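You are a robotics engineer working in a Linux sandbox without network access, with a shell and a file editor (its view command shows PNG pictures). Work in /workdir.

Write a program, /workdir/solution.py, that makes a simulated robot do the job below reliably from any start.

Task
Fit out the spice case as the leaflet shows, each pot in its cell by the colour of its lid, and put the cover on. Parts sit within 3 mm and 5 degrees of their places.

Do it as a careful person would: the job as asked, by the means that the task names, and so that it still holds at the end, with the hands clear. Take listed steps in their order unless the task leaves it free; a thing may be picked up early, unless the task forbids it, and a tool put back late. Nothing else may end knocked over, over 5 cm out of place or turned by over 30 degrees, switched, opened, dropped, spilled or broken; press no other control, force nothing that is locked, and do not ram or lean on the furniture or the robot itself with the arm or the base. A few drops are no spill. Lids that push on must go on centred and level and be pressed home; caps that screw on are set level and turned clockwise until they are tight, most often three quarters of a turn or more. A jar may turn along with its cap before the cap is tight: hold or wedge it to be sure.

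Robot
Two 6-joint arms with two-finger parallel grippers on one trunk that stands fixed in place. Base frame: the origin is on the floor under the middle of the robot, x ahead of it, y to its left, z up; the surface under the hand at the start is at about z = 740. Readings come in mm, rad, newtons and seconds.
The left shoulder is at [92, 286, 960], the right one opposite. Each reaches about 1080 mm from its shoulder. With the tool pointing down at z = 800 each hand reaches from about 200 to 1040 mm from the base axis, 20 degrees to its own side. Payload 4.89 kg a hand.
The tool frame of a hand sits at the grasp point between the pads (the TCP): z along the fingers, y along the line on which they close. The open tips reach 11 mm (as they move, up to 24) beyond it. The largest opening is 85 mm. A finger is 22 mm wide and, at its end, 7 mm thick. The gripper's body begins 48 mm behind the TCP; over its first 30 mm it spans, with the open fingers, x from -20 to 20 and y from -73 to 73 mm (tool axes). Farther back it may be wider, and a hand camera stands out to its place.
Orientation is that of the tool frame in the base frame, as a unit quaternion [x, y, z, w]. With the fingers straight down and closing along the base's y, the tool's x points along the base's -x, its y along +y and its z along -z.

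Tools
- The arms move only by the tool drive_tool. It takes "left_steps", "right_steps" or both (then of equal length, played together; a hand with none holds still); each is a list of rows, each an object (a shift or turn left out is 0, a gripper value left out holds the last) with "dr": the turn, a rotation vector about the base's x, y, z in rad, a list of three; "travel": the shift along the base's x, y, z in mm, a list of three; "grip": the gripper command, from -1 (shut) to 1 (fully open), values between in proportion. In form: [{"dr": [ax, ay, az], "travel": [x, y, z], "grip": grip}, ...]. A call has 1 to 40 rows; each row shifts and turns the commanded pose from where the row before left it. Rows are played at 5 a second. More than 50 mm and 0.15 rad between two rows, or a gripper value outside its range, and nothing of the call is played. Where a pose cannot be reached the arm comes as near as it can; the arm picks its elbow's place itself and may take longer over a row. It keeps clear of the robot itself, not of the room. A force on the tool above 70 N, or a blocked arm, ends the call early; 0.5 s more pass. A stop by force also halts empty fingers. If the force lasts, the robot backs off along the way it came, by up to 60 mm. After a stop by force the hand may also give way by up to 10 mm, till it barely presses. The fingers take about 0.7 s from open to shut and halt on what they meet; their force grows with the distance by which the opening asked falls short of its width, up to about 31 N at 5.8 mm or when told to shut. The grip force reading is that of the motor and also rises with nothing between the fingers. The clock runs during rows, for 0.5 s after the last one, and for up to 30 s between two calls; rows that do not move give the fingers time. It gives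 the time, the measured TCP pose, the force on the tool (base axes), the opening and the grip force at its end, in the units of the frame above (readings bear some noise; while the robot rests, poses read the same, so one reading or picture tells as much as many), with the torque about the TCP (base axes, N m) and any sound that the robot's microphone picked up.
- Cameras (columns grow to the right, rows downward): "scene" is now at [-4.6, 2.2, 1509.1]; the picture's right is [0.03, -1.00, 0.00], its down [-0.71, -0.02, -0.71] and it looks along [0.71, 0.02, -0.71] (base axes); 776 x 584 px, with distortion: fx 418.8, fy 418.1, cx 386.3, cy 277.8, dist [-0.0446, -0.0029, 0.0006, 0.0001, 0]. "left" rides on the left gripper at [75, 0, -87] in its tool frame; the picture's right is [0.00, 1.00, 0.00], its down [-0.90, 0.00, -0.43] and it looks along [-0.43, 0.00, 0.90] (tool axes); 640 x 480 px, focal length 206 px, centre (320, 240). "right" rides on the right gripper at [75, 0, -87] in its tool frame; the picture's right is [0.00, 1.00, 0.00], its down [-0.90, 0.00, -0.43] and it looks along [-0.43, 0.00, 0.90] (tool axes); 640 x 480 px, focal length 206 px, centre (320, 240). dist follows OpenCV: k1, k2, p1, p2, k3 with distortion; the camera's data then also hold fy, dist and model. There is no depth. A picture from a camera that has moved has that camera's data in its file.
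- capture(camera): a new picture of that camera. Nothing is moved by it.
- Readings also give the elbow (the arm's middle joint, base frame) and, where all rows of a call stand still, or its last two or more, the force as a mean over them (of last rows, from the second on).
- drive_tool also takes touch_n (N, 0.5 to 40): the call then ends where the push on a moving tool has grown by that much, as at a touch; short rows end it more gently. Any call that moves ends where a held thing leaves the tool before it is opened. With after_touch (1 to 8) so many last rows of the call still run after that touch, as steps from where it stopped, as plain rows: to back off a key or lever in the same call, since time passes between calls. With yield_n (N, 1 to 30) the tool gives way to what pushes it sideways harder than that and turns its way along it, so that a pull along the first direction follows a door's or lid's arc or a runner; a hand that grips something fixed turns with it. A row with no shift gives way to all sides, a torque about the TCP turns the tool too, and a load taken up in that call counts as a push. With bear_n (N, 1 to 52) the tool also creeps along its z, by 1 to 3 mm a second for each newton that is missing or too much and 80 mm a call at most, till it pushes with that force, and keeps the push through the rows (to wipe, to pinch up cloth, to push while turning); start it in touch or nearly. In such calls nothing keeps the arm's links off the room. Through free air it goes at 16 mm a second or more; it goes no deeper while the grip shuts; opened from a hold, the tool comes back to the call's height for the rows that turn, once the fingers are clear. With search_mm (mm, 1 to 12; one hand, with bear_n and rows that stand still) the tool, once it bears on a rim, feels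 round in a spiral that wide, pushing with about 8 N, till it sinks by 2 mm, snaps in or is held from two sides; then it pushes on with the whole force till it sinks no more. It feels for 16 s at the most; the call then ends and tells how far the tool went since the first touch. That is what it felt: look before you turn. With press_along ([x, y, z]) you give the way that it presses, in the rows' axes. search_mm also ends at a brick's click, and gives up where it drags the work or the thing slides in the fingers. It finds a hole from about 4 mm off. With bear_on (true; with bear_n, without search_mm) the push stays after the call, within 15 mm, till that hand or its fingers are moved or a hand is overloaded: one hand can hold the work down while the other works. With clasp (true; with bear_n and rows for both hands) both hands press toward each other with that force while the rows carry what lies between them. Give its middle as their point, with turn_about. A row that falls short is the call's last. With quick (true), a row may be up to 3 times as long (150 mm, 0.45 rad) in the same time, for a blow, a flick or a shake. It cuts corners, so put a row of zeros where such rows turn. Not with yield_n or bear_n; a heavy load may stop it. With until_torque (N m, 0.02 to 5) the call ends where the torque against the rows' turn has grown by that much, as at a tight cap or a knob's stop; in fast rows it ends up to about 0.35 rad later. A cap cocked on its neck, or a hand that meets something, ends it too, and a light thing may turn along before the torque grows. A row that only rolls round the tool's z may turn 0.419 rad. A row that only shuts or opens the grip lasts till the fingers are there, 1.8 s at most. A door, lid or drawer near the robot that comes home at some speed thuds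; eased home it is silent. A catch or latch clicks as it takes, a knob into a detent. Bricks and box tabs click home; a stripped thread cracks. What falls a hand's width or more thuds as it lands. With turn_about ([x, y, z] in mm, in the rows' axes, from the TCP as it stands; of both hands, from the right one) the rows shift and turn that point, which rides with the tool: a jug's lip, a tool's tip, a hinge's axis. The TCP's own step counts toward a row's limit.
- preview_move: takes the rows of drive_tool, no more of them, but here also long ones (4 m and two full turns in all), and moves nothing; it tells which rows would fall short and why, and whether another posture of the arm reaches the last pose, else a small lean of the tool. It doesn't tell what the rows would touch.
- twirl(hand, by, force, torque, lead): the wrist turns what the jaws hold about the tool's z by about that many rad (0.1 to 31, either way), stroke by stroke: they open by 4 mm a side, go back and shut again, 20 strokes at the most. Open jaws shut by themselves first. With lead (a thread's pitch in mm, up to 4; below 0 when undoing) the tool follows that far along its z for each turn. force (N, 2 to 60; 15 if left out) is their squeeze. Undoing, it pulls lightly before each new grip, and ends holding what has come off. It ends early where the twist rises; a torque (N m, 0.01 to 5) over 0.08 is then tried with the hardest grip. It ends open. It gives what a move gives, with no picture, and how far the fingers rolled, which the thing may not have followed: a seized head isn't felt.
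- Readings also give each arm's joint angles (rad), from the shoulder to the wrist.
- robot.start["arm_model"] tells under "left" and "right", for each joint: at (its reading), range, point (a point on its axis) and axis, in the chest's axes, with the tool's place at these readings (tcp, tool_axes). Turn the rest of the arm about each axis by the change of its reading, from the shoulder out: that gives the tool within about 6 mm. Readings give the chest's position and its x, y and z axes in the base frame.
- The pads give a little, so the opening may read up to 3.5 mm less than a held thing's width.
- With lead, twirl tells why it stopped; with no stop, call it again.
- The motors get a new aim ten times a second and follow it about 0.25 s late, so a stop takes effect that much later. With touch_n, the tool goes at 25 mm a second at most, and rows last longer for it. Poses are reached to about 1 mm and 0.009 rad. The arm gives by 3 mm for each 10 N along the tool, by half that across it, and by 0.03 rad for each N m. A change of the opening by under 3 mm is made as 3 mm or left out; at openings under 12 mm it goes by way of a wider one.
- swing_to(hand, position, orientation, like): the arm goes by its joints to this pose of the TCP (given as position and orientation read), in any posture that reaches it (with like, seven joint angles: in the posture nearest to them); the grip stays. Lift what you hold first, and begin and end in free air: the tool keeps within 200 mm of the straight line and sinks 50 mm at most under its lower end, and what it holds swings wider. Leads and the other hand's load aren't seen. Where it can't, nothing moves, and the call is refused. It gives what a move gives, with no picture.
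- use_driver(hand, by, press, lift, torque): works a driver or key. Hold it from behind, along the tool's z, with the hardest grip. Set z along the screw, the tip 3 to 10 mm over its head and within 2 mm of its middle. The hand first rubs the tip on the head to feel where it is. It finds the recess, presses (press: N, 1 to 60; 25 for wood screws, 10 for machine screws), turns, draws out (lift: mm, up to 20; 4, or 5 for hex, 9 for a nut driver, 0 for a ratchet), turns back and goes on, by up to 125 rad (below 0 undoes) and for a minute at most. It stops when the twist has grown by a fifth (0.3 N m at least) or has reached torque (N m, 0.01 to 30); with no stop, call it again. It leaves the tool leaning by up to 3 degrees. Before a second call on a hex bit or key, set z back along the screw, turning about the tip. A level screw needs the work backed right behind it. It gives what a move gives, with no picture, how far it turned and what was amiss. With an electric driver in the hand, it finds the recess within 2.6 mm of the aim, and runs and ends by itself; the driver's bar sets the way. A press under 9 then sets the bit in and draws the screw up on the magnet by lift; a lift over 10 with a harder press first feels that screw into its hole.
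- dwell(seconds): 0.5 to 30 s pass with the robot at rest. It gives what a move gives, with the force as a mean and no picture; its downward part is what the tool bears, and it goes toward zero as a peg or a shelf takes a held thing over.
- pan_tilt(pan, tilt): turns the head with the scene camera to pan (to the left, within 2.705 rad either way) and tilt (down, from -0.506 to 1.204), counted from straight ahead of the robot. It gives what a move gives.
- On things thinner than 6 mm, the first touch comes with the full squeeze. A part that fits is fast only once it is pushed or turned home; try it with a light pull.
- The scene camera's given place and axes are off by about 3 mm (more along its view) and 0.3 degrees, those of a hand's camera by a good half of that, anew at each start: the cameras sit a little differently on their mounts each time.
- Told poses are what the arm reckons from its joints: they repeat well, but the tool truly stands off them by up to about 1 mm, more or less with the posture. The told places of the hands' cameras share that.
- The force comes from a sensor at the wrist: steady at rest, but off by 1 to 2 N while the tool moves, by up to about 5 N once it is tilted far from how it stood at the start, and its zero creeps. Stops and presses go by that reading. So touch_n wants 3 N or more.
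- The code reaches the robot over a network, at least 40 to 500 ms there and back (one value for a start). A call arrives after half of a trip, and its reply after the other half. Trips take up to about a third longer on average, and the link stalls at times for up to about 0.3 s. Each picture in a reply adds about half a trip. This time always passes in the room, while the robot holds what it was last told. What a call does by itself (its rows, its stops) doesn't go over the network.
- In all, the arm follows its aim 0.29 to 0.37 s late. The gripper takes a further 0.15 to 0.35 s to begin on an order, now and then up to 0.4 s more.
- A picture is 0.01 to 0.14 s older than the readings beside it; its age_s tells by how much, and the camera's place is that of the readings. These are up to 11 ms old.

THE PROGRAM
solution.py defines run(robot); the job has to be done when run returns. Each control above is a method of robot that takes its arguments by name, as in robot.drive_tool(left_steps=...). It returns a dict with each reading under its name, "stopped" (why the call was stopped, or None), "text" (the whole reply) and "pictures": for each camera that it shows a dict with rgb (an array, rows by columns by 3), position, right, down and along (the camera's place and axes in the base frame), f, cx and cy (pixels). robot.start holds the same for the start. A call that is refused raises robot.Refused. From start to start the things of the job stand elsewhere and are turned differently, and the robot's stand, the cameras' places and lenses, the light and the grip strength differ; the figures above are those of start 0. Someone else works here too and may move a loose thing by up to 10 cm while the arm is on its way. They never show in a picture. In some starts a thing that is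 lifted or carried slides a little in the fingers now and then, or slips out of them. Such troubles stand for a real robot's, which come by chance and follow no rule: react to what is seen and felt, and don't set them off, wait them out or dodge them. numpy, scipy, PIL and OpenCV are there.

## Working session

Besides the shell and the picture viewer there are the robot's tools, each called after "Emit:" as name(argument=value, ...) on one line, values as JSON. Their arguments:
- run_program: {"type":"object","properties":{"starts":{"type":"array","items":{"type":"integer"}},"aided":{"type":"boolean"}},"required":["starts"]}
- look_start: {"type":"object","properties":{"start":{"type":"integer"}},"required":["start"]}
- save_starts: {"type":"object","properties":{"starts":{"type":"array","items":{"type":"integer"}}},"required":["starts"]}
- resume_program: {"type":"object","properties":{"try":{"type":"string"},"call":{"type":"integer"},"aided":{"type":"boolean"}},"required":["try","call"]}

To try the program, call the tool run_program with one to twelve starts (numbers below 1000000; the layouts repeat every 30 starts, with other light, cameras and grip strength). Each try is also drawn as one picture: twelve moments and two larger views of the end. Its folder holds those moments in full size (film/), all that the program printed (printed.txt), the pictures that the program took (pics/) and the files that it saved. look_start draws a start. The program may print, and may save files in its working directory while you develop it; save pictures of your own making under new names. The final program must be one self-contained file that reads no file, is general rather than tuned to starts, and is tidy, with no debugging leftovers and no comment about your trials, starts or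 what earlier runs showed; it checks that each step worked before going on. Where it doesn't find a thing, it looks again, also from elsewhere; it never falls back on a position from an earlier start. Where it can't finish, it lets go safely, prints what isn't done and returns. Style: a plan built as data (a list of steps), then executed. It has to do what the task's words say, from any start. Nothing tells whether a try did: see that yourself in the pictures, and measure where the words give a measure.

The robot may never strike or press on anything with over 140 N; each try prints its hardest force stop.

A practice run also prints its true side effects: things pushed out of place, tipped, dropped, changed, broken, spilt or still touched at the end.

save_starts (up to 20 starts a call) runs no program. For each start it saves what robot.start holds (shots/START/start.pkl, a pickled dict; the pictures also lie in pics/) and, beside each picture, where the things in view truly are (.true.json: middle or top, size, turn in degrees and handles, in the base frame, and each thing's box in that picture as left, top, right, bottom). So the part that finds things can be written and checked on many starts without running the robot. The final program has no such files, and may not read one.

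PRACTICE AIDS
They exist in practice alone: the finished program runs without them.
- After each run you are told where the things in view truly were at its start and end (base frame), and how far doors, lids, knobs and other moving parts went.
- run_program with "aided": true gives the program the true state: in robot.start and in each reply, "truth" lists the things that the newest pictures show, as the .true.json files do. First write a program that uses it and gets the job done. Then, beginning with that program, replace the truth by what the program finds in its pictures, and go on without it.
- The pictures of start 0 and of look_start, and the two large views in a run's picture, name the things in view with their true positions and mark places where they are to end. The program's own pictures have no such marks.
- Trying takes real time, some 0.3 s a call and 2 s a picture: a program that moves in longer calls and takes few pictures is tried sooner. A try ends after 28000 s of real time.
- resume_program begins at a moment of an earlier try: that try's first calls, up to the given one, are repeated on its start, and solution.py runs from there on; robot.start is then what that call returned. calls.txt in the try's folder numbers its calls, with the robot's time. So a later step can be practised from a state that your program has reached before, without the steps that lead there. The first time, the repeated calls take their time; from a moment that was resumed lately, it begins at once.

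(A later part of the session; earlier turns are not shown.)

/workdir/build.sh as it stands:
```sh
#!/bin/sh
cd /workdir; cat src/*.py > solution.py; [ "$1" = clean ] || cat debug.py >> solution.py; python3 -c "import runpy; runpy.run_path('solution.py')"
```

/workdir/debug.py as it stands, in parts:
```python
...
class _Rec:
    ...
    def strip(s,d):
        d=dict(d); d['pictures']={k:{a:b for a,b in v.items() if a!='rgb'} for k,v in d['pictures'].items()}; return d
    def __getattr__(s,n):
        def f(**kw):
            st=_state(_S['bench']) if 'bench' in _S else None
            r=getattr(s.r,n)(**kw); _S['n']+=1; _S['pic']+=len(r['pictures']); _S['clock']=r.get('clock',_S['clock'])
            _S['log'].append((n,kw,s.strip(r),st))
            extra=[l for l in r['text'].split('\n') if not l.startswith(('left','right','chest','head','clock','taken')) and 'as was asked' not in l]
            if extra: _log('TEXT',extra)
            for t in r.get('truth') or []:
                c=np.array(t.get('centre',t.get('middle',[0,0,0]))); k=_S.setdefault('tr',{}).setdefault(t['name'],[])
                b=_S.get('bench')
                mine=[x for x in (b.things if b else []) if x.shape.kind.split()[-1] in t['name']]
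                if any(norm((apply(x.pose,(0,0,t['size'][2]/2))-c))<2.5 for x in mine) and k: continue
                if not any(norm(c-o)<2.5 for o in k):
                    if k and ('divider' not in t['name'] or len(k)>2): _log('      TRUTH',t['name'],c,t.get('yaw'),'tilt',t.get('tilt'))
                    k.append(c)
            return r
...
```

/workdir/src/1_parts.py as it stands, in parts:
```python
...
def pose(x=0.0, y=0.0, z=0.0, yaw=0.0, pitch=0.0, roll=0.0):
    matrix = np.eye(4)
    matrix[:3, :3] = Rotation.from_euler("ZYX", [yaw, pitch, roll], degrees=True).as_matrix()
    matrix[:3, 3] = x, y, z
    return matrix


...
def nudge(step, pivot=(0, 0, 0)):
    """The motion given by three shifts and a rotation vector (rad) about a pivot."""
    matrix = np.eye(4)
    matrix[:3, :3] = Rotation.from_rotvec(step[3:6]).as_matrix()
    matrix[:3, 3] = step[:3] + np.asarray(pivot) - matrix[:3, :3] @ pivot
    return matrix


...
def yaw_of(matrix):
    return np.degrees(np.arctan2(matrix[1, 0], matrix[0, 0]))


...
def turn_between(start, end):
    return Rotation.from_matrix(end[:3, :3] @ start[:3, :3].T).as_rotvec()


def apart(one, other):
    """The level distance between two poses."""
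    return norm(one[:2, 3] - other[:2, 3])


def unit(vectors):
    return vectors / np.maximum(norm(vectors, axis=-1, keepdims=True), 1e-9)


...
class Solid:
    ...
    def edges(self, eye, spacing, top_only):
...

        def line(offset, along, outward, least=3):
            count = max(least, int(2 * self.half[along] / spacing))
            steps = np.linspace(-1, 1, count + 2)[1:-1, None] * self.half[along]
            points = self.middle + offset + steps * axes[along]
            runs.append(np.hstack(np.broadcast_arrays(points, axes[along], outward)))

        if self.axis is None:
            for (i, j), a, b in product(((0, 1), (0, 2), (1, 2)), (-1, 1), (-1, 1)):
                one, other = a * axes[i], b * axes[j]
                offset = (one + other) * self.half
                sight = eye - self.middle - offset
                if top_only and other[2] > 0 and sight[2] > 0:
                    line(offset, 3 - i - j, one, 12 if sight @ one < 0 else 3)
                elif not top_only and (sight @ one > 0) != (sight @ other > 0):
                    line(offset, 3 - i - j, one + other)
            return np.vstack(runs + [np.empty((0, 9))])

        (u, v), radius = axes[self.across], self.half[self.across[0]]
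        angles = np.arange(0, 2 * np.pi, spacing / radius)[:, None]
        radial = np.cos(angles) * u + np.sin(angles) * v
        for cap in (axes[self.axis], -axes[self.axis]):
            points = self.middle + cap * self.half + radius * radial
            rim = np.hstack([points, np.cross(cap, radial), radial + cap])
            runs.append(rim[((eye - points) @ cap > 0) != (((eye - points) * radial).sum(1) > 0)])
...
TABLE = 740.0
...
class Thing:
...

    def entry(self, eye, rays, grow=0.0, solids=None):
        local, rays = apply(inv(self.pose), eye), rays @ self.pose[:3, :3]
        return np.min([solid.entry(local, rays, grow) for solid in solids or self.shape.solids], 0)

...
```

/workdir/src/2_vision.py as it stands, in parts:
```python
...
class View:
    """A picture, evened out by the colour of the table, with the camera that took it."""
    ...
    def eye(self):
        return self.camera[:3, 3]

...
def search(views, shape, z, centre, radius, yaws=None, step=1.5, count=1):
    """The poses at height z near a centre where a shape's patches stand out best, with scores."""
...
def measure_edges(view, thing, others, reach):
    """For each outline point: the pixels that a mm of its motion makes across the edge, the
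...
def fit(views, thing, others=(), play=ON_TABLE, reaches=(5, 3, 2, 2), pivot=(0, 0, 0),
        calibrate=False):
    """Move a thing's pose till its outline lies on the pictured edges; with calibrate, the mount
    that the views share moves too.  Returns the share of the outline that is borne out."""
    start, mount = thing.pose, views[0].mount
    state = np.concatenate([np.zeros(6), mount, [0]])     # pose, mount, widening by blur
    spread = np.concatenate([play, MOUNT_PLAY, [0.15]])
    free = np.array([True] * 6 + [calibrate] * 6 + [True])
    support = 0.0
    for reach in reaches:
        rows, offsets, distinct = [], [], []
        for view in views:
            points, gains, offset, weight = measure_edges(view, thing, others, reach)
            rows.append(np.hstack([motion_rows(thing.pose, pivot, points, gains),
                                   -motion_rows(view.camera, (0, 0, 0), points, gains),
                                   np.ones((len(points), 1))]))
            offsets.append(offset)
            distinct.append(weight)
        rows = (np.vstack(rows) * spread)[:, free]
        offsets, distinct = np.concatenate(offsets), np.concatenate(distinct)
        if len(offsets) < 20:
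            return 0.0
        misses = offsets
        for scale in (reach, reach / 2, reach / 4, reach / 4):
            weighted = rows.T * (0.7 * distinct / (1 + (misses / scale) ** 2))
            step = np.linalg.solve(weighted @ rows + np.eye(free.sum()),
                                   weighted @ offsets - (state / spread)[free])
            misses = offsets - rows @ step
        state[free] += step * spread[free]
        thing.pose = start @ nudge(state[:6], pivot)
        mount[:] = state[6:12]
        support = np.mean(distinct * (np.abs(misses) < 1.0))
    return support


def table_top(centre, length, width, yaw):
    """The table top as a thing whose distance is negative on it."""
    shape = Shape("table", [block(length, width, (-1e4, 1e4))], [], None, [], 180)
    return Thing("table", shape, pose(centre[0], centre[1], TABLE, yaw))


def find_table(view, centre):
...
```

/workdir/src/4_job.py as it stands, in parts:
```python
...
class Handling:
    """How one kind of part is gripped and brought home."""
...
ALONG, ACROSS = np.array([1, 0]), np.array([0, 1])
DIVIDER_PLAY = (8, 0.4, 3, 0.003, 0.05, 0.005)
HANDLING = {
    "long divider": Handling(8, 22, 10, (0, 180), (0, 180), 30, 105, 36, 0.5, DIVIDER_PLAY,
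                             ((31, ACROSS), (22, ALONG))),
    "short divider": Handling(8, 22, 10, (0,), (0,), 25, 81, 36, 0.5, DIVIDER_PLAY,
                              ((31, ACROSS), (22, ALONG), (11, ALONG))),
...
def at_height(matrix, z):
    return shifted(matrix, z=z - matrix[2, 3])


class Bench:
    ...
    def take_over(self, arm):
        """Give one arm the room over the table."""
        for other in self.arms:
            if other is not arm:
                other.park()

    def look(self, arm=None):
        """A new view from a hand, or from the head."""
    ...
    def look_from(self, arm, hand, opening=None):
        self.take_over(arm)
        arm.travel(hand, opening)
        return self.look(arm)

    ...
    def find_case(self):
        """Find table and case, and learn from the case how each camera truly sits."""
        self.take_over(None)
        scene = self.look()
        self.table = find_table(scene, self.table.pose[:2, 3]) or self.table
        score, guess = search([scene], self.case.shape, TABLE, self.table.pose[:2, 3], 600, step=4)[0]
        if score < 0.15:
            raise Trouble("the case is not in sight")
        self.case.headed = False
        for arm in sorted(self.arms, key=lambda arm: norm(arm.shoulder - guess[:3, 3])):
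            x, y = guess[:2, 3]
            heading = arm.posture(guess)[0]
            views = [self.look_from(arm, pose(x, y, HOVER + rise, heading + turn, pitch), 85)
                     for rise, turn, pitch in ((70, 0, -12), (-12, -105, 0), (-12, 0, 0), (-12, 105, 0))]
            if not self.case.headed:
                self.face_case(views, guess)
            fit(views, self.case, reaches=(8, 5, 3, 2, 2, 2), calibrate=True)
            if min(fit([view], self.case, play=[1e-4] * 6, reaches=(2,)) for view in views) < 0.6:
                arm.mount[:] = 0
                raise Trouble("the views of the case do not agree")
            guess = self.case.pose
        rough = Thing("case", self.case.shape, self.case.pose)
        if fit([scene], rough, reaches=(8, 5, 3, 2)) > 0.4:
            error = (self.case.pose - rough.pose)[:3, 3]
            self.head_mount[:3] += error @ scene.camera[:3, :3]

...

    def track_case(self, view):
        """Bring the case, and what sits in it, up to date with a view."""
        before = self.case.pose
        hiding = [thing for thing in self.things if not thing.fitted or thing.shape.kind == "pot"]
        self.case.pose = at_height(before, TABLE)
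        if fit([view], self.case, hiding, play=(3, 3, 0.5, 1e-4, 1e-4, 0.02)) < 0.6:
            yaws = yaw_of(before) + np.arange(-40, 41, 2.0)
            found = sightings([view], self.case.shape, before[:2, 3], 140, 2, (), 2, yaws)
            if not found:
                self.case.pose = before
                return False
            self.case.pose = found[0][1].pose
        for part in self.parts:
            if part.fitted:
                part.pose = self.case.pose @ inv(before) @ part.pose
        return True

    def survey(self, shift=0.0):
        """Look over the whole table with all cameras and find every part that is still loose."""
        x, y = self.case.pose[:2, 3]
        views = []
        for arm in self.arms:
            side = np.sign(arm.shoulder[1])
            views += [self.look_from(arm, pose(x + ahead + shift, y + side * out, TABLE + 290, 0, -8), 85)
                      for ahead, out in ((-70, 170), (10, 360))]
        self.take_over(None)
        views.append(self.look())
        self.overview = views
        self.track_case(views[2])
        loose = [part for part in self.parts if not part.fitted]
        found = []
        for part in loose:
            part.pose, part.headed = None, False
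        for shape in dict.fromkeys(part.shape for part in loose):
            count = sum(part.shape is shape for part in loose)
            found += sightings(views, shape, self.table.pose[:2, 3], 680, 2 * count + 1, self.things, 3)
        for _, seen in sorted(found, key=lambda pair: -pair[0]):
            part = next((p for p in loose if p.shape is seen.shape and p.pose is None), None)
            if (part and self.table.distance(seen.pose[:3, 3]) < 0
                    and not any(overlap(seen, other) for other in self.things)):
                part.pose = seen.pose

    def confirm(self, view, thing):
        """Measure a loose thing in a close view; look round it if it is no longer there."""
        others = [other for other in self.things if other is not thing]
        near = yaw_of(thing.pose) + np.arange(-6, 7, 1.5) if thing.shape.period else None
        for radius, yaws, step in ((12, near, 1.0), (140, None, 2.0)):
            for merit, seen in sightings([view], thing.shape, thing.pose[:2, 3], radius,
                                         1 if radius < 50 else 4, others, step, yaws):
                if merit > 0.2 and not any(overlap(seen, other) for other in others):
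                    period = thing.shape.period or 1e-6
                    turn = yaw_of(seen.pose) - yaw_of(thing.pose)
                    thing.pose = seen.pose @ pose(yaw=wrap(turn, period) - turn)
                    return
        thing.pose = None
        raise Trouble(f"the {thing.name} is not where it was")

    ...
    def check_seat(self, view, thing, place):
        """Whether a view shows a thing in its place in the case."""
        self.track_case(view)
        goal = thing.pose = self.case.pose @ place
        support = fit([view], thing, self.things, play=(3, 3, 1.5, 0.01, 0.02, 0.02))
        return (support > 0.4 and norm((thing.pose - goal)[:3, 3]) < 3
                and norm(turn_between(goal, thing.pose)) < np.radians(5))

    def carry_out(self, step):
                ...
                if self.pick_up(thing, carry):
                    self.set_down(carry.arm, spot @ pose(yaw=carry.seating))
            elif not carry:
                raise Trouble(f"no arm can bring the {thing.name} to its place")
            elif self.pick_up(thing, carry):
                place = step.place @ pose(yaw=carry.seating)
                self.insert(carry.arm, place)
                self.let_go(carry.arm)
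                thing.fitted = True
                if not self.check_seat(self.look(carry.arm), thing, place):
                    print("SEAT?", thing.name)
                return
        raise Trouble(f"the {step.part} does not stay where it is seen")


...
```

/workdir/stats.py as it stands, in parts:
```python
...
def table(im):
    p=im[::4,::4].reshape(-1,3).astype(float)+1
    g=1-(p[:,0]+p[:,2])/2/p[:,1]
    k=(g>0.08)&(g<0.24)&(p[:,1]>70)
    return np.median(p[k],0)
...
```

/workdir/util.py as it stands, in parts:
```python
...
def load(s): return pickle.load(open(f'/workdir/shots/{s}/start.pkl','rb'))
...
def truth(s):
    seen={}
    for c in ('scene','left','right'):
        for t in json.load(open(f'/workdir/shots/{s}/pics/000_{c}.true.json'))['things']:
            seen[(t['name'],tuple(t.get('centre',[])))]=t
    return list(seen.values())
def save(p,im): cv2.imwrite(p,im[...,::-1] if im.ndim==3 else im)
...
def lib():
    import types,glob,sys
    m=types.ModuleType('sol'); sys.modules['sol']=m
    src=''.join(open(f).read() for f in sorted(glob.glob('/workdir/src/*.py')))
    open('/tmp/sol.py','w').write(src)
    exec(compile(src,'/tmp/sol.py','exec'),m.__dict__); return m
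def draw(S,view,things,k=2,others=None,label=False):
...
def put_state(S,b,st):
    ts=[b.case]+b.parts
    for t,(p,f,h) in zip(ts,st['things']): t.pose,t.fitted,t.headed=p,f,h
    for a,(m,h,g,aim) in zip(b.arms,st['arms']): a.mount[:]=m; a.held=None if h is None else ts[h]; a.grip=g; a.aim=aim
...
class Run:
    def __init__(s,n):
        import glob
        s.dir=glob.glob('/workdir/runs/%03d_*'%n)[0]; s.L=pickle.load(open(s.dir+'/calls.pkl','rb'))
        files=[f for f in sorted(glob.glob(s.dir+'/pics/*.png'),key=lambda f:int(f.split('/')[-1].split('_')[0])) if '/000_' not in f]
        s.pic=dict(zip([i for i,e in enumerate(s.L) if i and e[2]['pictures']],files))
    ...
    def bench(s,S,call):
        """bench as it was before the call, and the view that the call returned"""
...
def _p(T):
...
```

```bash
cd /workdir && grep -v "^ *$" runs/009_start1/printed.txt | grep -E "evidence|TROUBLE|confirm short" | cut -c1-170 | head -9;  grep -A14 "STEP red" runs/009_start2/printed.txt | grep -E "change|picked" | cut -c1-170
cat > t4.py <<'E'
import util,sys,numpy as np
S=util.lib()
R=util.Run(sys.argv[1]); ims=[]
for c in sys.argv[2:]:
    c=int(c); b,arm,v=R.bench(S,c)
    if c+1<len(R.L): util.put_state(S,b,R.L[c+1][3])
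    ims.append(util.draw(S,v,b.things,k=2)[:800,160:1120] if len(sys.argv)>3 else util.draw(S,v,b.things,k=2))
if len(ims)>2 and len(ims)%2: ims.append(ims[0]*0)
util.save('/tmp/m.png',np.vstack([np.hstack(ims[i:i+2]) for i in range(0,len(ims),2)]))
E
sed -i "s#s.dir=glob.glob('/workdir/runs/%03d_\*'%n)\[0\]#n,_,st=str(n).partition(':'); s.dir=glob.glob('/workdir/runs/%03d_start%s'%(int(n),st or '*'))[0]#" util.py; python3 t4.py 9:2 176 185
```

```text
TROUBLE the fingers met something on their way down to the long divider
[c114 p33 t249]   confirm short divider (469.72 -468.16 757.23 | 93.02 -0.0 0.0) moved (-0.50 -0.14 0.55 | -0.01 -0.0 0.0) [0.59, 0.54]
[c114 p33 t249]   step evidence -1.00
[c116 p34 t254]   confirm short divider (470.11 -467.95 757.63 | -87.12 0.0 -0.0) moved (-0.19 0.40 0.40 | -0.14 0.0 0.0) [0.68, 0.67]
TROUBLE the fingers met something on their way down to the short divider
[c133 p40 t296]   confirm short divider (470.06 -468.23 757.31 | 93.04 -0.0 0.0) moved (-0.97 -0.50 0.61 | 0.01 -0.0 0.0) [0.58, 0.53]
[c133 p40 t296]   step evidence -1.00
[c135 p41 t301]   confirm short divider (470.20 -467.42 740.17 | -87.02 0.0 0.0) moved (-0.80 0.18 -17.14 | -0.06 0.0 0.0) [0.66, 0.65]
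TROUBLE the fingers met something on their way down to the short divider
[c179 p45 t403]   picked True 41.9 29.4
[c182 p46 t409]   held change (-0.75 -0.09 0.76 | 0.00 0.1 0.0) 41.9 at (683.29 -184.96 836.06 | 23.56 0.2 -0.3)
[c182 p46 t409]   case change (0.67 -3.16 -1.50 | 0.10 0.0 0.0) sup 0.88 True
[c185 p47 t413]   held change (-0.17 0.08 -0.01 | 0.00 0.2 0.0) 41.9 at (684.42 -181.14 790.76 | 23.57 0.4 -0.3)
[c185 p47 t413]   case change (0.01 -0.12 -0.10 | 0.02 0.0 0.0) sup 0.83 True
```

View /tmp/m.png

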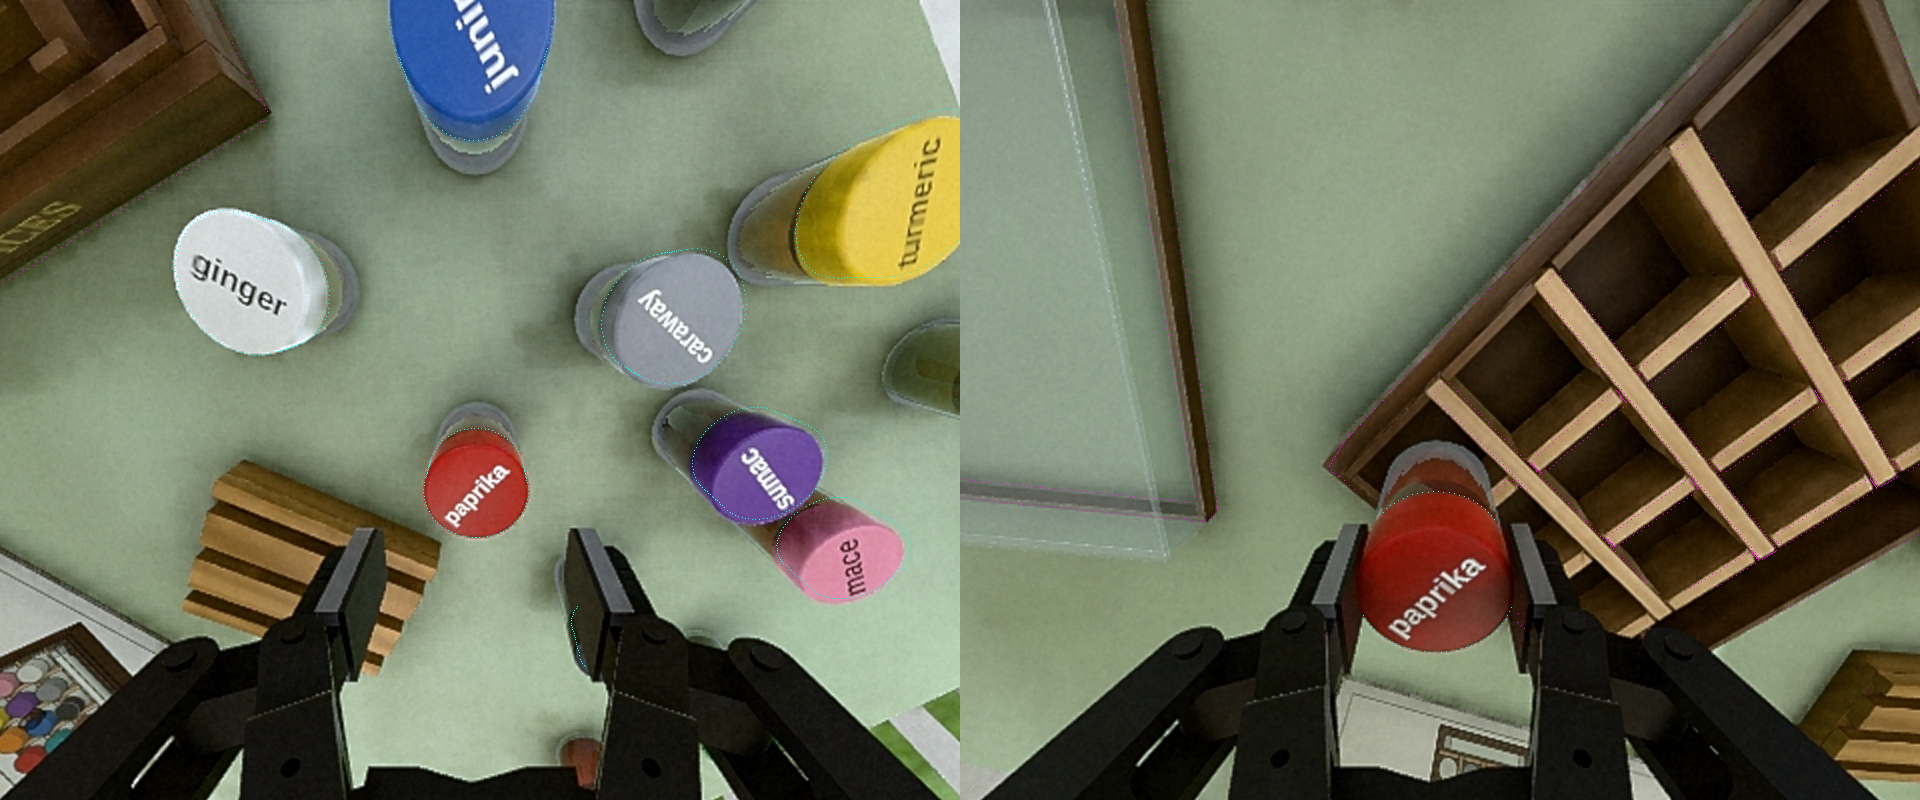

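```bash
cd /workdir && cat > t5.py <<'E'
import util,sys,numpy as np
S=util.lib()
R=util.Run('9:2'); b,arm,v=R.bench(S,182)
g=lambda a:(255*(a/255.)**0.6).astype('uint8')
a=util.draw(S,v,b.things,k=4)[100:1100,900:1800]
util.put_state(S,b,R.L[183][3])
c=util.draw(S,v,b.things,k=4)[100:1100,900:1800]
util.save('/tmp/m.png',g(np.hstack([a,c])))
E
python3 t5.py
```

```text
(no output)
```

View /tmp/m.png

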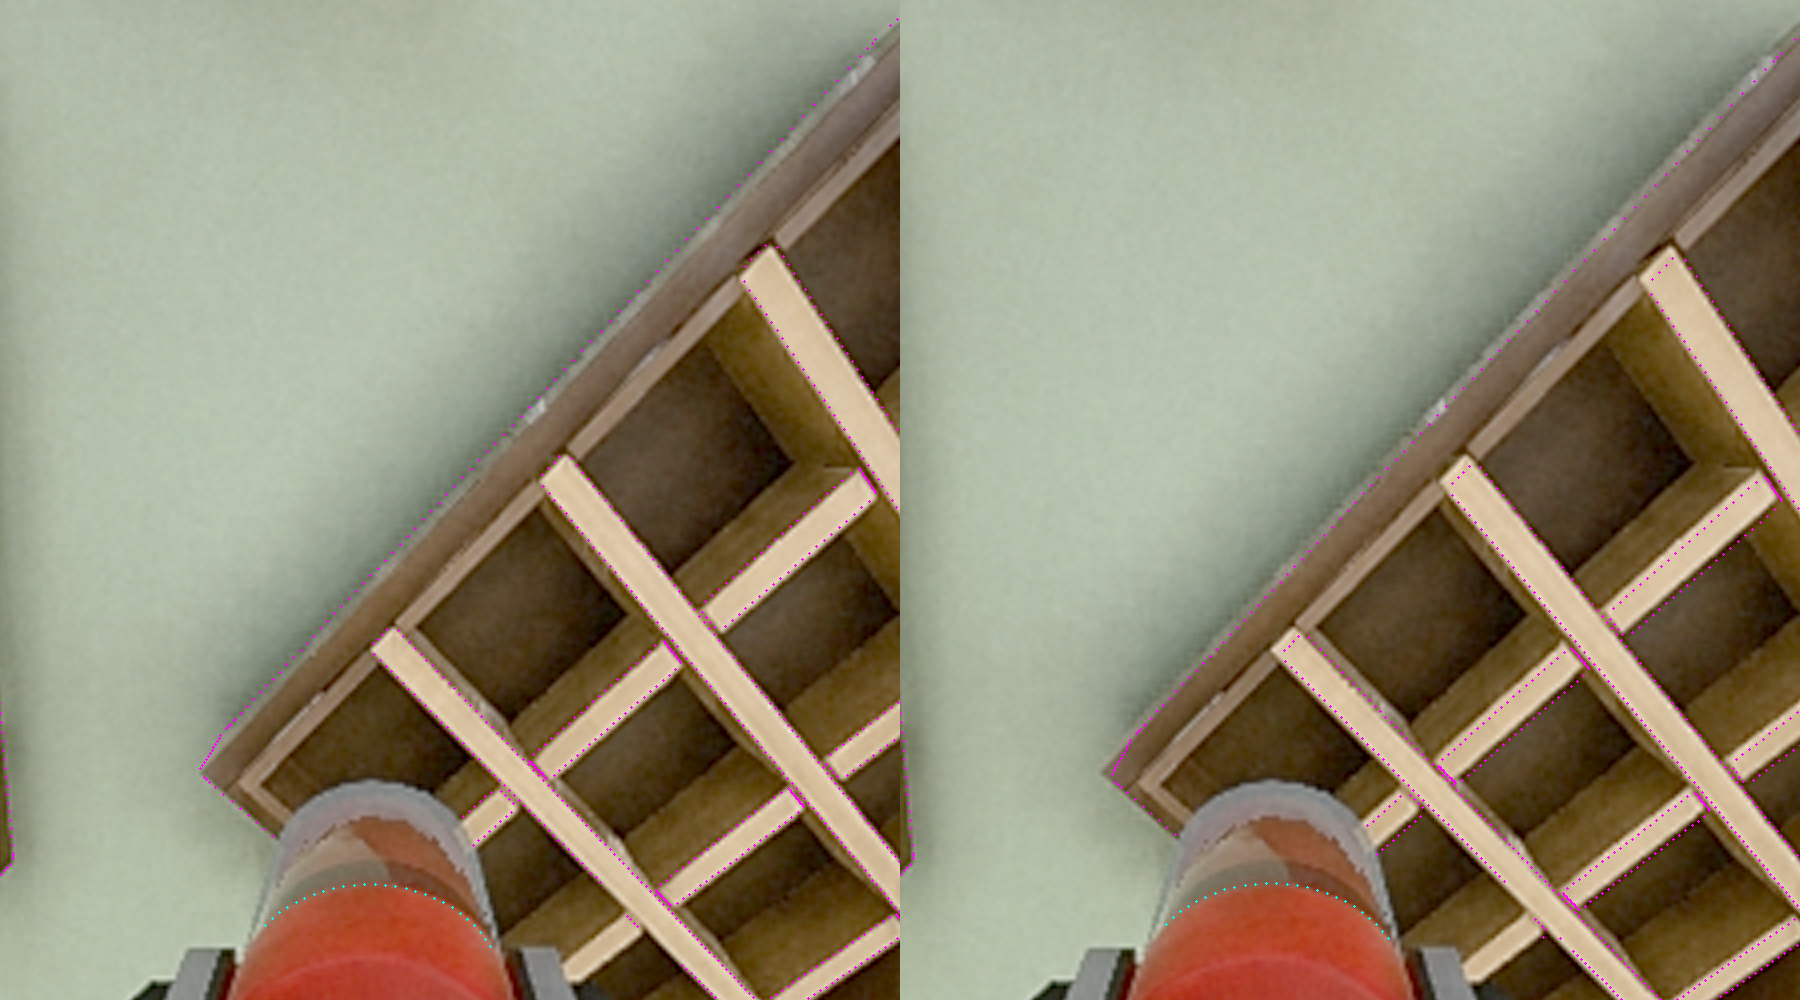

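```bash
cd /workdir && python3 - <<'E'
import util,numpy as np
S=util.lib()
D={}
for s in range(20):
    r=util.load(s); h=r['pictures']['scene']; eye,along=np.asarray(h['position']),np.asarray(h['along'])
    c=eye+along*(740-eye[2])/along[2]
    t=S.table_top(c,300,800,0); v=S.View(h,t,np.zeros(6)); T=S.find_table(v,c[:2])
    tr=util.truth(s); cs=[x for x in tr if x['name']=='spice case'][0]['centre']
    print(s,T.pose[:2,3].round(),T.shape.solids[0].half[:2].round(),round(S.yaw_of(T.pose)),(np.array(cs[:2])-T.pose[:2,3]).round(),end=' | ')
    for x in tr:
        if 'centre' in x: D.setdefault(x['name'] if 'pot' not in x['name'] else 'pot',[]).append(np.array(x['centre'][:2])-cs[:2])
print()
for k,v in D.items(): v=np.array(v); print(k,len(v),v.min(0),v.max(0))
E
```

```text
0 [879.  53.] [650. 368.] 90 [-94. -27.] | 1 [ 777. -152.] [367. 647.] 0 [-101.   -3.] | 2 [739. -39.] [367. 650.] 0 [-105.  -47.] | 3 [871. -97.] [645. 368.] 90 [-92. -43.] | 4 [ 878. -140.] [369. 648.] 1 [-71. -12.] | 5 [916. -89.] [638. 365.] 90 [-68. -21.] | 6 [919.  11.] [642. 364.] 89 [-96. -21.] | 7 [885. -53.] [655. 370.] 90 [-110.   -7.] | 8 [914. -96.] [642. 365.] 90 [-91. -95.] | 9 [ 829. -101.] [370. 650.] 0 [-99.  24.] | 10 [829. -85.] [650. 368.] 90 [-106.  -57.] | 11 [818.  16.] [647. 364.] 89 [-37. -14.] | 12 [ 739. -153.] [648. 370.] 90 [-70. -28.] | 13 [ 784. -139.] [645. 365.] 90 [-133.  -22.] | 14 [925. -44.] [367. 642.] 0 [-120.  -29.] | 15 [786.   1.] [367. 647.] 0 [-70. -39.] | 16 [931.  56.] [652. 370.] 90 [-101.  -32.] | 17 [ 872. -101.] [649. 368.] 89 [-61. -64.] | 18 [829. -40.] [365. 647.] 0 [-117.  -32.] | 19 [831. -90.] [644. 366.] 89 [-54. -50.] | 
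spice case 20 [0. 0.] [0. 0.]
long divider 60 [ 10. 250.] [168. 351.]
short divider 60 [-260. -352.] [ -32. -184.]
pot 180 [-260.  106.] [163. 619.]
```

```bash
cd /workdir && python3 - <<'E'
p='src/1_parts.py'; s=open(p).read()
s=s.replace('''        def line(offset, along, outward, least=3):
''','''        def line(offset, along, outward, least=3, face=None):
''')
s=s.replace('''            points = self.middle + offset + steps * axes[along]
''','''            points = self.middle + offset + steps * axes[along]
            if face is not None:              # seen at a grazing angle, varnish mirrors the table
                points = points[unit(eye - points) @ face > 0.25]
''')
s=s.replace('''                    line(offset, 3 - i - j, one + other)
''','''                    line(offset, 3 - i - j, one + other, face=one if sight @ one > 0 else other)
''')
open(p,'w').write(s)
p='src/2_vision.py'; s=open(p).read()
s=s.replace('''        calibrate=False):
    """Move a thing's pose till its outline lies on the pictured edges; with calibrate, the mount
    that the views share moves too.  Returns the share of the outline that is borne out."""
''','''        riders=(), calibrate=False):
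    """Move a thing, and what rides on it, till the outlines lie on the pictured edges; with
    calibrate, the views' mount moves too.  Returns the share of outline that is borne out."""
''')
s=s.replace('''        for view in views:
            points, gains, offset, weight = measure_edges(view, thing, others, reach)
''','''        for view, member in product(views, (thing, *riders)):
            points, gains, offset, weight = measure_edges(view, member, others, reach)
''')
s=s.replace('''        thing.pose = start @ nudge(state[:6], pivot)
''','''        thing.move_to(start @ nudge(state[:6], pivot), riders)
''')
open(p,'w').write(s)
p='src/1_parts.py'; s=open(p).read()
s=s.replace('''    def entry(self, eye, rays, grow=0.0, solids=None):''','''    def move_to(self, place, riders=()):
        for rider in riders:
            rider.pose = place @ inv(self.pose) @ rider.pose
        self.pose = place

    def entry(self, eye, rays, grow=0.0, solids=None):''')
open(p,'w').write(s)
p='src/4_job.py'; s=open(p).read()
a=s.index('    def track_case'); b=s.index('        self.take_over(None)\n        views.append')
s=s[:a]+'''    def track_case(self, *views):
        """Bring the case, and what sits in it, up to date with new views."""
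        case, before = self.case, self.case.pose
        fitted = [part for part in self.parts if part.fitted]
        dividers = [part for part in fitted if "divider" in part.name]

        def attempt(start):
            case.move_to(at_height(start, TABLE), fitted)
            start, hiding = case.pose, [thing for thing in self.things if thing not in dividers]
            support = fit(views, case, hiding[1:], (3, 3, 0.3, 1e-4, 1e-4, 0.02), riders=dividers)
            found = case.pose
            case.move_to(start, dividers)
            return support, found

        support, found = attempt(before)
        if support < 0.7:
            yaws = yaw_of(before) + np.arange(-40, 41, 2.0)
            guess = search(views, case.shape, TABLE, before[:2, 3], 140, yaws, 2)[0][1]
            support, found = max((support, found), attempt(guess), key=lambda pair: pair[0])
        case.move_to(found if support > 0.5 else before, fitted)
        return support > 0.5

    def survey(self, shift=0.0):
        """Look over the whole table with all cameras and find every part that is still loose."""
        x, y = self.table.pose[:2, 3]
        views = []
        for arm in self.arms:
            side = np.sign(arm.shoulder[1])
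            views += [self.look_from(arm, pose(x - back + shift, y + side * out, TABLE + 290, 0, -8), 85)
                      for back, out in ((240, 130), (70, 320), (240, 430))]
'''+s[b:]
s=s.replace("self.track_case(views[2])","self.track_case(*views[:-1])")
s=s.replace('''                                         1 if radius < 50 else 4, others, step, yaws):''','''                                         1 if radius < 50 else 4, others, step, yaws, [level]):''')
s=s.replace('''        for radius, yaws, step in ((12,''','''        level = TABLE + min(thing.shape.levels, key=lambda z: abs(TABLE + z - thing.pose[2, 3]))
        for radius, yaws, step in ((12,''')
s=s.replace('''Handling(8, 22, 10, (0, 180), (0, 180), 30, 105, 36, 0.5, DIVIDER_PLAY,
                             ((31, ACROSS), (22, ALONG))),''','''Handling(8, 22, 14, (0, 180), (0, 180), 30, 105, 44, 0.5, DIVIDER_PLAY,
                             ((39, ACROSS), (31, ACROSS), (22, ALONG))),''')
s=s.replace("Handling(8, 22, 10, (0,)","Handling(8, 22, 14, (0,)")
s=s.replace("< 2.6:","< 2.9:")
s=s.replace('''        return (support > 0.4 and norm((thing.pose - goal)[:3, 3]) < 3
                and norm(turn_between(goal, thing.pose)) < np.radians(5))
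''','''        thing.fitted = (support > 0.4 and norm((thing.pose - goal)[:3, 3]) < 3
                        and norm(turn_between(goal, thing.pose)) < np.radians(5))
        return thing.fitted
''')
s=s.replace('''                thing.fitted = True
                if not self.check_seat(self.look(carry.arm), thing, place):
                    print("SEAT?", thing.name)
''','''                if not self.check_seat(self.look(carry.arm), thing, place):
                    print("SEAT?", thing.name)
                thing.fitted, thing.pose = True, self.case.pose @ place
''')
open(p,'w').write(s)
p='debug.py'; s=open(p).read()
s=s.replace("for t in r.get('truth') or []:","for t in (r.get('truth') or []) if n=='capture' else []:")
s=s.replace("-c))<2.5 for x in mine","-c))<4 for x in mine").replace("norm(c-o)<2.5","norm(c-o)<4")
open(p,'w').write(s)
E
cat > t6.py <<'E'
import util,sys,numpy as np,time
from util import _p
S=util.lib()
R=util.Run(sys.argv[1])
for c in R.pic:
    if c<35: continue
    b,arm,v=R.bench(S,c)
    if not arm or S.apart(arm.hand,b.case.pose)>130: continue
    t=time.time(); f=S.fit; sup=[]
    def g(*a,**k): sup.append(f(*a,**k)); return sup[-1]
    S.fit=g; r=b.track_case(v); S.fit=f
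    print(c,arm.side[0],_p(b.case.pose),np.array(sup),end='\n' if c%2 else '   ')
E
python3 t6.py 9:2 | head -24; ./build.sh
```

```text
39 l (634.22 -85.55 739.99 | 158.94 0.0 -0.0) [1.]
42 l (634.34 -85.40 740.22 | 159.02 0.0 -0.0) [0.95]   51 l (634.58 -85.11 740.18 | 159.02 0.0 -0.0) [0.96]
59 l (634.41 -85.43 739.79 | 158.97 0.0 -0.0) [0.98]
62 l (634.60 -85.19 739.94 | 158.99 0.0 -0.0) [0.99]   71 l (634.51 -85.20 740.02 | 159.06 0.0 -0.0) [0.97]
79 l (634.54 -85.33 739.68 | 158.93 0.0 -0.0) [0.98]
82 l (634.61 -85.30 740.02 | 158.92 0.0 -0.0) [0.97]   89 l (634.52 -85.36 740.06 | 158.89 0.0 -0.0) [0.93]
92 l (634.98 -85.28 739.89 | 158.93 0.0 -0.0) [0.97]   95 l (634.82 -85.33 739.88 | 158.93 0.0 -0.0) [0.96]
104 l (634.69 -85.42 739.68 | 158.90 0.0 -0.0) [0.98]   115 r (635.68 -85.84 740.16 | 158.78 0.0 -0.0) [0.97]
118 r (635.55 -85.73 740.24 | 158.74 0.0 -0.0) [0.91]   128 r (635.86 -86.00 740.12 | 158.72 0.0 -0.0) [0.95]   138 r (636.13 -86.20 740.38 | 158.66 0.0 -0.0) [0.99]   141 r (635.65 -86.22 740.49 | 158.68 0.0 -0.0) [0.94]
151 r (635.83 -86.06 740.39 | 158.66 0.0 -0.0) [0.99]
161 r (635.98 -86.19 740.61 | 158.63 0.0 -0.0) [1.]
164 r (635.60 -86.14 740.81 | 158.63 0.0 -0.0) [0.96]   174 r (635.63 -86.22 740.70 | 158.65 0.0 -0.0) [0.98]   182 r (636.00 -85.52 740.02 | 158.72 0.0 -0.0) [0.99]   185 r (636.19 -85.52 739.91 | 158.75 0.0 -0.0) [0.94]
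188 r (636.00 -85.69 740.09 | 158.75 0.0 -0.0) [0.93]   191 r (636.20 -85.72 740.10 | 158.70 0.0 -0.0) [0.99]
194 r (635.84 -85.37 740.17 | 158.75 0.0 -0.0) [0.94]   197 r (636.00 -85.43 740.08 | 158.75 0.0 -0.0) [0.93]
200 r (636.38 -85.52 740.05 | 158.73 0.0 -0.0) [0.97]   203 r (635.95 -85.66 739.96 | 158.76 0.0 -0.0) [0.94]
207 r (636.02 -85.50 740.10 | 158.74 0.0 -0.0) [0.93]
210 r (636.12 -85.79 740.01 | 158.72 0.0 -0.0) [0.98]   213 r (635.96 -85.66 740.04 | 158.77 0.0 -0.0) [0.94]
217 r (636.02 -85.61 740.01 | 158.74 0.0 -0.0) [0.93]
220 r (636.00 -85.88 740.12 | 158.74 0.0 -0.0) [0.97]   223 r (635.98 -85.62 740.07 | 158.78 0.0 -0.0) [0.94]
227 r (635.99 -85.28 740.19 | 158.77 0.0 -0.0) [0.93]
230 r (635.97 -85.66 740.19 | 158.73 0.0 -0.0) [0.98]   233 r (636.06 -85.43 739.96 | 158.73 0.0 -0.0) [0.93]
237 r (635.89 -85.45 740.14 | 158.78 0.0 -0.0) [0.95]
240 r (636.08 -85.50 740.01 | 158.72 0.0 -0.0) [0.98]   243 r (635.82 -85.31 740.28 | 158.78 0.0 -0.0) [0.94]
247 r (635.92 -85.36 740.27 | 158.77 0.0 -0.0) [0.93]
```

```bash
cd /workdir && cat > sum.py <<'E'
import sys,re,glob
full='-f' in sys.argv
for a in [a for a in sys.argv[1:] if a!='-f']:
  n,_,st=a.partition(':')
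  for d in sorted(glob.glob('/workdir/runs/%03d_start%s'%(int(n),st or '*'))):
    print('==',d.split('/')[-1]); cur=None; out=[]
    def flush():
        global cur
        if cur and (full or cur[1]): print(cur[0][:420])
        cur=None
    ok=0
    for l in open(d+'/printed.txt'):
        l=l.rstrip(); m=re.match(r'\[c(\d+) p\d+ t\d+\] +(.*)',l); c,t=(m.group(1),m.group(2)) if m else ('',l)
        nums=[float(x) for x in re.findall(r'-?\d+\.\d+',t)]
        if not t.strip(): continue
        if t.startswith('STEP'): flush(); cur=['c'+c+' '+t[5:t.index('(')],False]; nl=0
        elif t.startswith('pick ') and cur:
            cur[0]+=' '+t.split()[1][0].upper()
            if abs(nums[5])+abs(nums[6])>0: cur[0]+='(tilt %.0f,%.0f)'%(nums[5],nums[6])
        elif t.startswith('picked False') and cur: cur[0]+=' MOVED'; cur[1]=True
        elif t.startswith('set down') and cur: cur[0]+=' relay'
        elif t.startswith('felt') and cur:
            k=t.count('/')
            if k>1 or 'False' in t: cur[0]+=' f%s:%d%s'%(t.split()[1],k,'X' if 'False' in t else ''); cur[1]|='False' in t
        elif t.startswith('lowered') and cur:
            cur[0]+=' gap%.1f'%nums[2]; cur[1]|=abs(nums[2])>=2
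        elif t.startswith('held change') and cur:
            if max(map(abs,nums[:3]))>2.5 or max(map(abs,nums[3:6]))>2: cur[0]+=' c%s held[%.1f %.1f %.1f|%.1f %.1f]'%(c,*nums[:5]); cur[1]=True
        elif t.startswith('case change') and cur:
            if max(map(abs,nums[:3]))>2.5 or 'False' in t: cur[0]+=' c%s case[%.1f %.1f|%.1f s%.2f]'%(c,nums[0],nums[1],nums[3],nums[6]); cur[1]=True
        elif t.startswith('seat') and cur:
            cur[0]+=' seat%s[%.1f %.1f %.1f|%.1f %.1f s%.2f]'%('' if 'True' in t else 'BAD',*nums[:3],*nums[4:7]); cur[1]|='True' not in t; ok+='True' in t
        elif t.startswith(('TRUTH','TEXT','END')) or not m or 'None' in t:
            k=cur and [ '   ..',False]; 
            if cur and not t.startswith('END'): cur[1]=cur[1] or len(cur[0])>6
            flush(); print('  c'+c,t[:260], 'seated %d'%ok if t.startswith('END') else '', l[:20] if t.startswith('END') else ''); cur=k
    flush()
E
```

```text
(no output)
```

Emit:
run_program(starts=[2,5], aided=true)

```text
start 2: the program ran to its end; ended at 1322 s after 684 calls; force stops 0; side effects: caddy pot nigella is still touched; picture: runs/010_start2/film.png
truly, at the start (base frame, mm): spice case middle [634.0, -86.0, 766.0], turned 159.0 degrees; long divider middle [699.0, 190.0, 776.0], turned -72.0 degrees; long divider middle [729.0, 200.0, 776.0], turned -72.0 degrees; long divider middle [759.0, 210.0, 776.0], turned -72.0 degrees; short divider middle [433.0, -311.0, 776.0], turned -112.0 degrees; short divider middle [463.0, -324.0, 776.0], turned -112.0 degrees; short divider middle [493.0, -336.0, 776.0], turned -112.0 degrees; paprika pot middle [605.0, 211.0, 773.0], turned -177.0 degrees; saffron pot middle [731.0, 457.0, 773.0], turned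 40.0 degrees; turmeric pot middle [445.0, 234.0, 773.0], turned -122.0 degrees; cardamom pot middle [609.0, 426.0, 773.0], turned -73.0 degrees; fennel pot middle [419.0, 337.0, 773.0], turned 21.0 degrees; juniper pot middle [510.0, 113.0, 773.0], turned -104.0 degrees; sumac pot middle [520.0, 285.0, 773.0], turned -90.0 degrees; mace pot middle [515.0, 349.0, 773.0], turned -107.0 degrees; clove pot middle [429.0, 141.0, 773.0], turned -119.0 degrees
truly, at the end (base frame, mm): spice case middle [635.0, -86.0, 766.0], turned 159.0 degrees; long divider middle [618.0, -131.0, 766.0], turned -21.0 degrees; long divider middle [637.0, -81.0, 766.0], turned -21.0 degrees; long divider middle [656.0, -31.0, 766.0], turned -21.0 degrees; short divider middle [678.0, -123.0, 766.0], turned -111.0 degrees; short divider middle [628.0, -104.0, 766.0], turned -111.0 degrees; short divider middle [579.0, -84.0, 766.0], turned -111.0 degrees; paprika pot middle [682.0, -183.0, 781.0], turned 161.0 degrees; saffron pot middle [634.0, -164.0, 781.0], turned -41.0 degrees; turmeric pot middle [583.0, -146.0, 781.0], turned -144.0 degrees; cardamom pot middle [535.0, -127.0, 781.0], turned -155.0 degrees; fennel pot middle [700.0, -135.0, 781.0], turned -15.0 degrees; juniper pot middle [651.0, -116.0, 781.0], turned -126.0 degrees; sumac pot middle [604.0, -95.0, 781.0], turned -127.0 degrees; mace pot middle [554.0, -77.0, 781.0], turned 173.0 degrees; clove pot middle [723.0, -84.0, 781.0], turned -141.0 degrees

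start 5: the program ran to its end; ended at 190 s after 80 calls; force stops 0; side effects: none; picture: runs/010_start5/film.png
truly, at the start (base frame, mm): spice case middle [848.0, -110.0, 766.0], turned 22.0 degrees; long divider middle [926.0, 188.0, 776.0], turned -89.0 degrees; long divider middle [958.0, 188.0, 776.0], turned -89.0 degrees; long divider middle [990.0, 189.0, 776.0], turned -89.0 degrees; short divider middle [692.0, -424.0, 776.0], turned -88.0 degrees; short divider middle [724.0, -423.0, 776.0], turned -88.0 degrees; short divider middle [756.0, -422.0, 776.0], turned -88.0 degrees; paprika pot middle [836.0, 157.0, 773.0], turned -100.0 degrees; saffron pot middle [829.0, 329.0, 773.0], turned 129.0 degrees; turmeric pot middle [618.0, 142.0, 773.0], turned -153.0 degrees; cardamom pot middle [622.0, 332.0, 773.0], turned 91.0 degrees; fennel pot middle [619.0, 242.0, 773.0], turned -68.0 degrees; juniper pot middle [694.0, 74.0, 773.0], turned -94.0 degrees; sumac pot middle [710.0, 252.0, 773.0], turned -91.0 degrees; mace pot middle [748.0, 397.0, 773.0], turned -77.0 degrees; clove pot middle [625.0, 58.0, 773.0], turned -20.0 degrees
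truly, at the end (base frame, mm): spice case middle [848.0, -110.0, 766.0], turned 22.0 degrees; long divider middle [926.0, 188.0, 776.0], turned -89.0 degrees; long divider middle [958.0, 188.0, 776.0], turned -89.0 degrees; long divider middle [990.0, 189.0, 776.0], turned -89.0 degrees; short divider middle [692.0, -424.0, 776.0], turned -88.0 degrees; short divider middle [724.0, -423.0, 776.0], turned -88.0 degrees; short divider middle [756.0, -422.0, 776.0], turned -88.0 degrees; paprika pot middle [836.0, 157.0, 773.0], turned -100.0 degrees; saffron pot middle [829.0, 329.0, 773.0], turned 129.0 degrees; turmeric pot middle [618.0, 142.0, 773.0], turned -153.0 degrees; cardamom pot middle [622.0, 332.0, 773.0], turned 91.0 degrees; fennel pot middle [619.0, 242.0, 773.0], turned -68.0 degrees; juniper pot middle [694.0, 74.0, 773.0], turned -94.0 degrees; sumac pot middle [710.0, 252.0, 773.0], turned -91.0 degrees; mace pot middle [748.0, 397.0, 773.0], turned -77.0 degrees; clove pot middle [625.0, 58.0, 773.0], turned -20.0 degrees
```

```bash
cd /workdir; python3 sum.py 10 -f
```

```text
== 010_start2
c35 long divider  L gap0.3 seat[0.0 -0.3 0.3|0.4 0.0 s0.99]
c56 long divider  L c64 held[2.5 0.0 9.4|0.1 -5.3]
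  c67 TRUTH long divider [635. -80. 810.] -21.0 tilt 5  
   .. c67 held[-3.6 0.0 -9.1|0.0 4.5] f22:4 gap13.9 c78 held[2.8 -0.0 0.3|0.1 -6.6] c81 held[0.6 0.0 6.1|-0.1 -7.0] f22:2 gap19.9
  c92 TRUTH long divider [637. -81. 780.] -21.0 tilt 8  
   .. c92 held[-1.9 -0.1 -5.5|-0.1 6.1] c95 held[1.1 0.0 6.6|-0.0 -6.0] c98 held[-1.8 -0.0 -6.6|0.0 6.1] gap0.3 seat[0.2 0.0 0.3|0.2 0.0 s0.99]
c108 long divider  L f22:4 gap13.7 c128 held[2.3 -0.0 0.9|0.1 -6.7] c131 held[0.7 0.1 6.8|-0.1 -7.7]
  c134 TRUTH long divider [656. -31. 811.] -21.0 tilt 7  
   .. f22:3 gap20.9
  c143 TRUTH long divider [656. -31. 780.] -21.0 tilt 8  
   ..
  c146 TRUTH long divider [657. -31. 847.] -21.0 tilt 8  
   .. c149 held[-1.6 -0.1 -6.9|-0.2 6.0] gap0.0 seat[0.2 -0.1 0.2|-0.1 0.0 s0.98]
c159 short divider  R gap-0.9 seat[-0.3 0.1 0.4|0.1 -0.0 s1.00]
c183 short divider  R gap-0.7 seat[-0.5 0.0 0.3|-0.1 -0.0 s1.00]
c206 short divider  R gap-1.0 seat[-0.4 0.1 0.3|0.1 -0.0 s1.00]
c228 red pot  R c236 held[5.4 -0.2 0.5|0.0 -5.9] gap31.1 c245 held[-6.5 0.0 1.8|0.0 6.2] gap34.7 gap33.3 gap36.4 gap34.2 gap36.7 gap0.8 seat[-0.0 0.4 0.3|-0.2 0.1 s0.78]
c301 orange pot  L gap0.7 seat[-0.3 0.6 1.4|-0.2 0.0 s0.78]
c318 yellow pot  R c327 held[-5.0 -0.4 1.7|0.0 5.3] c330 held[7.2 -0.1 0.1|0.0 -7.2] gap0.4 seat[-1.5 0.4 1.4|-0.4 0.1 s0.83]
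c336 green pot  L c345 held[-5.7 0.1 1.8|-0.0 4.7] c348 held[2.5 -0.1 -0.7|-0.0 -2.1] gap33.0 gap0.9 seat[0.6 -0.0 0.7|-0.0 -0.0 s0.65]
c366 teal pot  R c375 held[6.0 -0.4 1.0|-0.0 -6.4] gap1.3
  c385 TRUTH fennel pot [ 699. -135.  781.] -15.0 tilt 0  
   .. seat[-1.8 -0.2 0.2|-0.6 0.0 s0.72]
c385 blue pot  R c396 held[5.2 -0.1 1.2|-0.0 -6.4] gap34.2 gap34.4 gap34.0 gap34.6 gap1.0
  c445 TRUTH juniper pot [ 650. -116.  781.] -127.0 tilt 0  
   .. seat[-2.0 -0.2 0.5|-0.4 0.0 s0.73]
c445 purple pot  R c453 held[5.5 -0.0 1.3|0.0 -6.5] c456 held[-6.6 -0.1 1.4|-0.0 6.6] gap1.3 seat[1.3 0.2 0.9|0.0 -0.0 s0.78]
c462 pink pot  L c471 held[-6.9 0.2 2.9|-0.0 5.6]
  c474 TRUTH mace pot [553. -78. 822.] 173.0 tilt 6  
   .. gap35.6
  c482 TRUTH mace pot [554. -78. 867.] 173.0 tilt 4  
   .. gap35.2 gap34.6 gap33.9 gap34.9 gap37.6 gap2.9 gap2.6
  c544 TRUTH mace pot [554. -78. 781.] 173.0 tilt 0  
   .. seat[-0.5 -0.5 2.0|-0.1 0.0 s0.88]
c544 brown pot  R c553 held[-5.8 -0.2 2.3|-0.0 4.9] gap36.2 gap35.9 gap2.1 gap2.1 seat[1.4 -0.2 1.0|0.1 -0.1 s0.64]
c586 black pot  L c595 held[-7.1 -0.1 2.6|-0.0 5.9] c598 held[7.4 -0.1 -9.6|-0.0 11.5] gap22.1 c603 held[3.6 0.3 -2.0|-0.0 -0.3] gap30.0 gap29.6 gap31.4 gap30.4 gap20.9 gap30.9 gap28.7
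  c TROUBLE the black pot does not go home  
   ..
  c684 END real 1207 cpu 62 seated 15 [c684 p178 t1320] EN
   ..
== 010_start5
c35 long divider 
  c TROUBLE no arm can bring the long divider to its place  
   ..
c50 long divider 
  c TROUBLE no arm can bring the long divider to its place  
   ..
c65 long divider 
  c TROUBLE no arm can bring the long divider to its place  
   ..
  c80 END real 184 cpu 79 seated 0 [c80 p37 t189] END r
   ..
```

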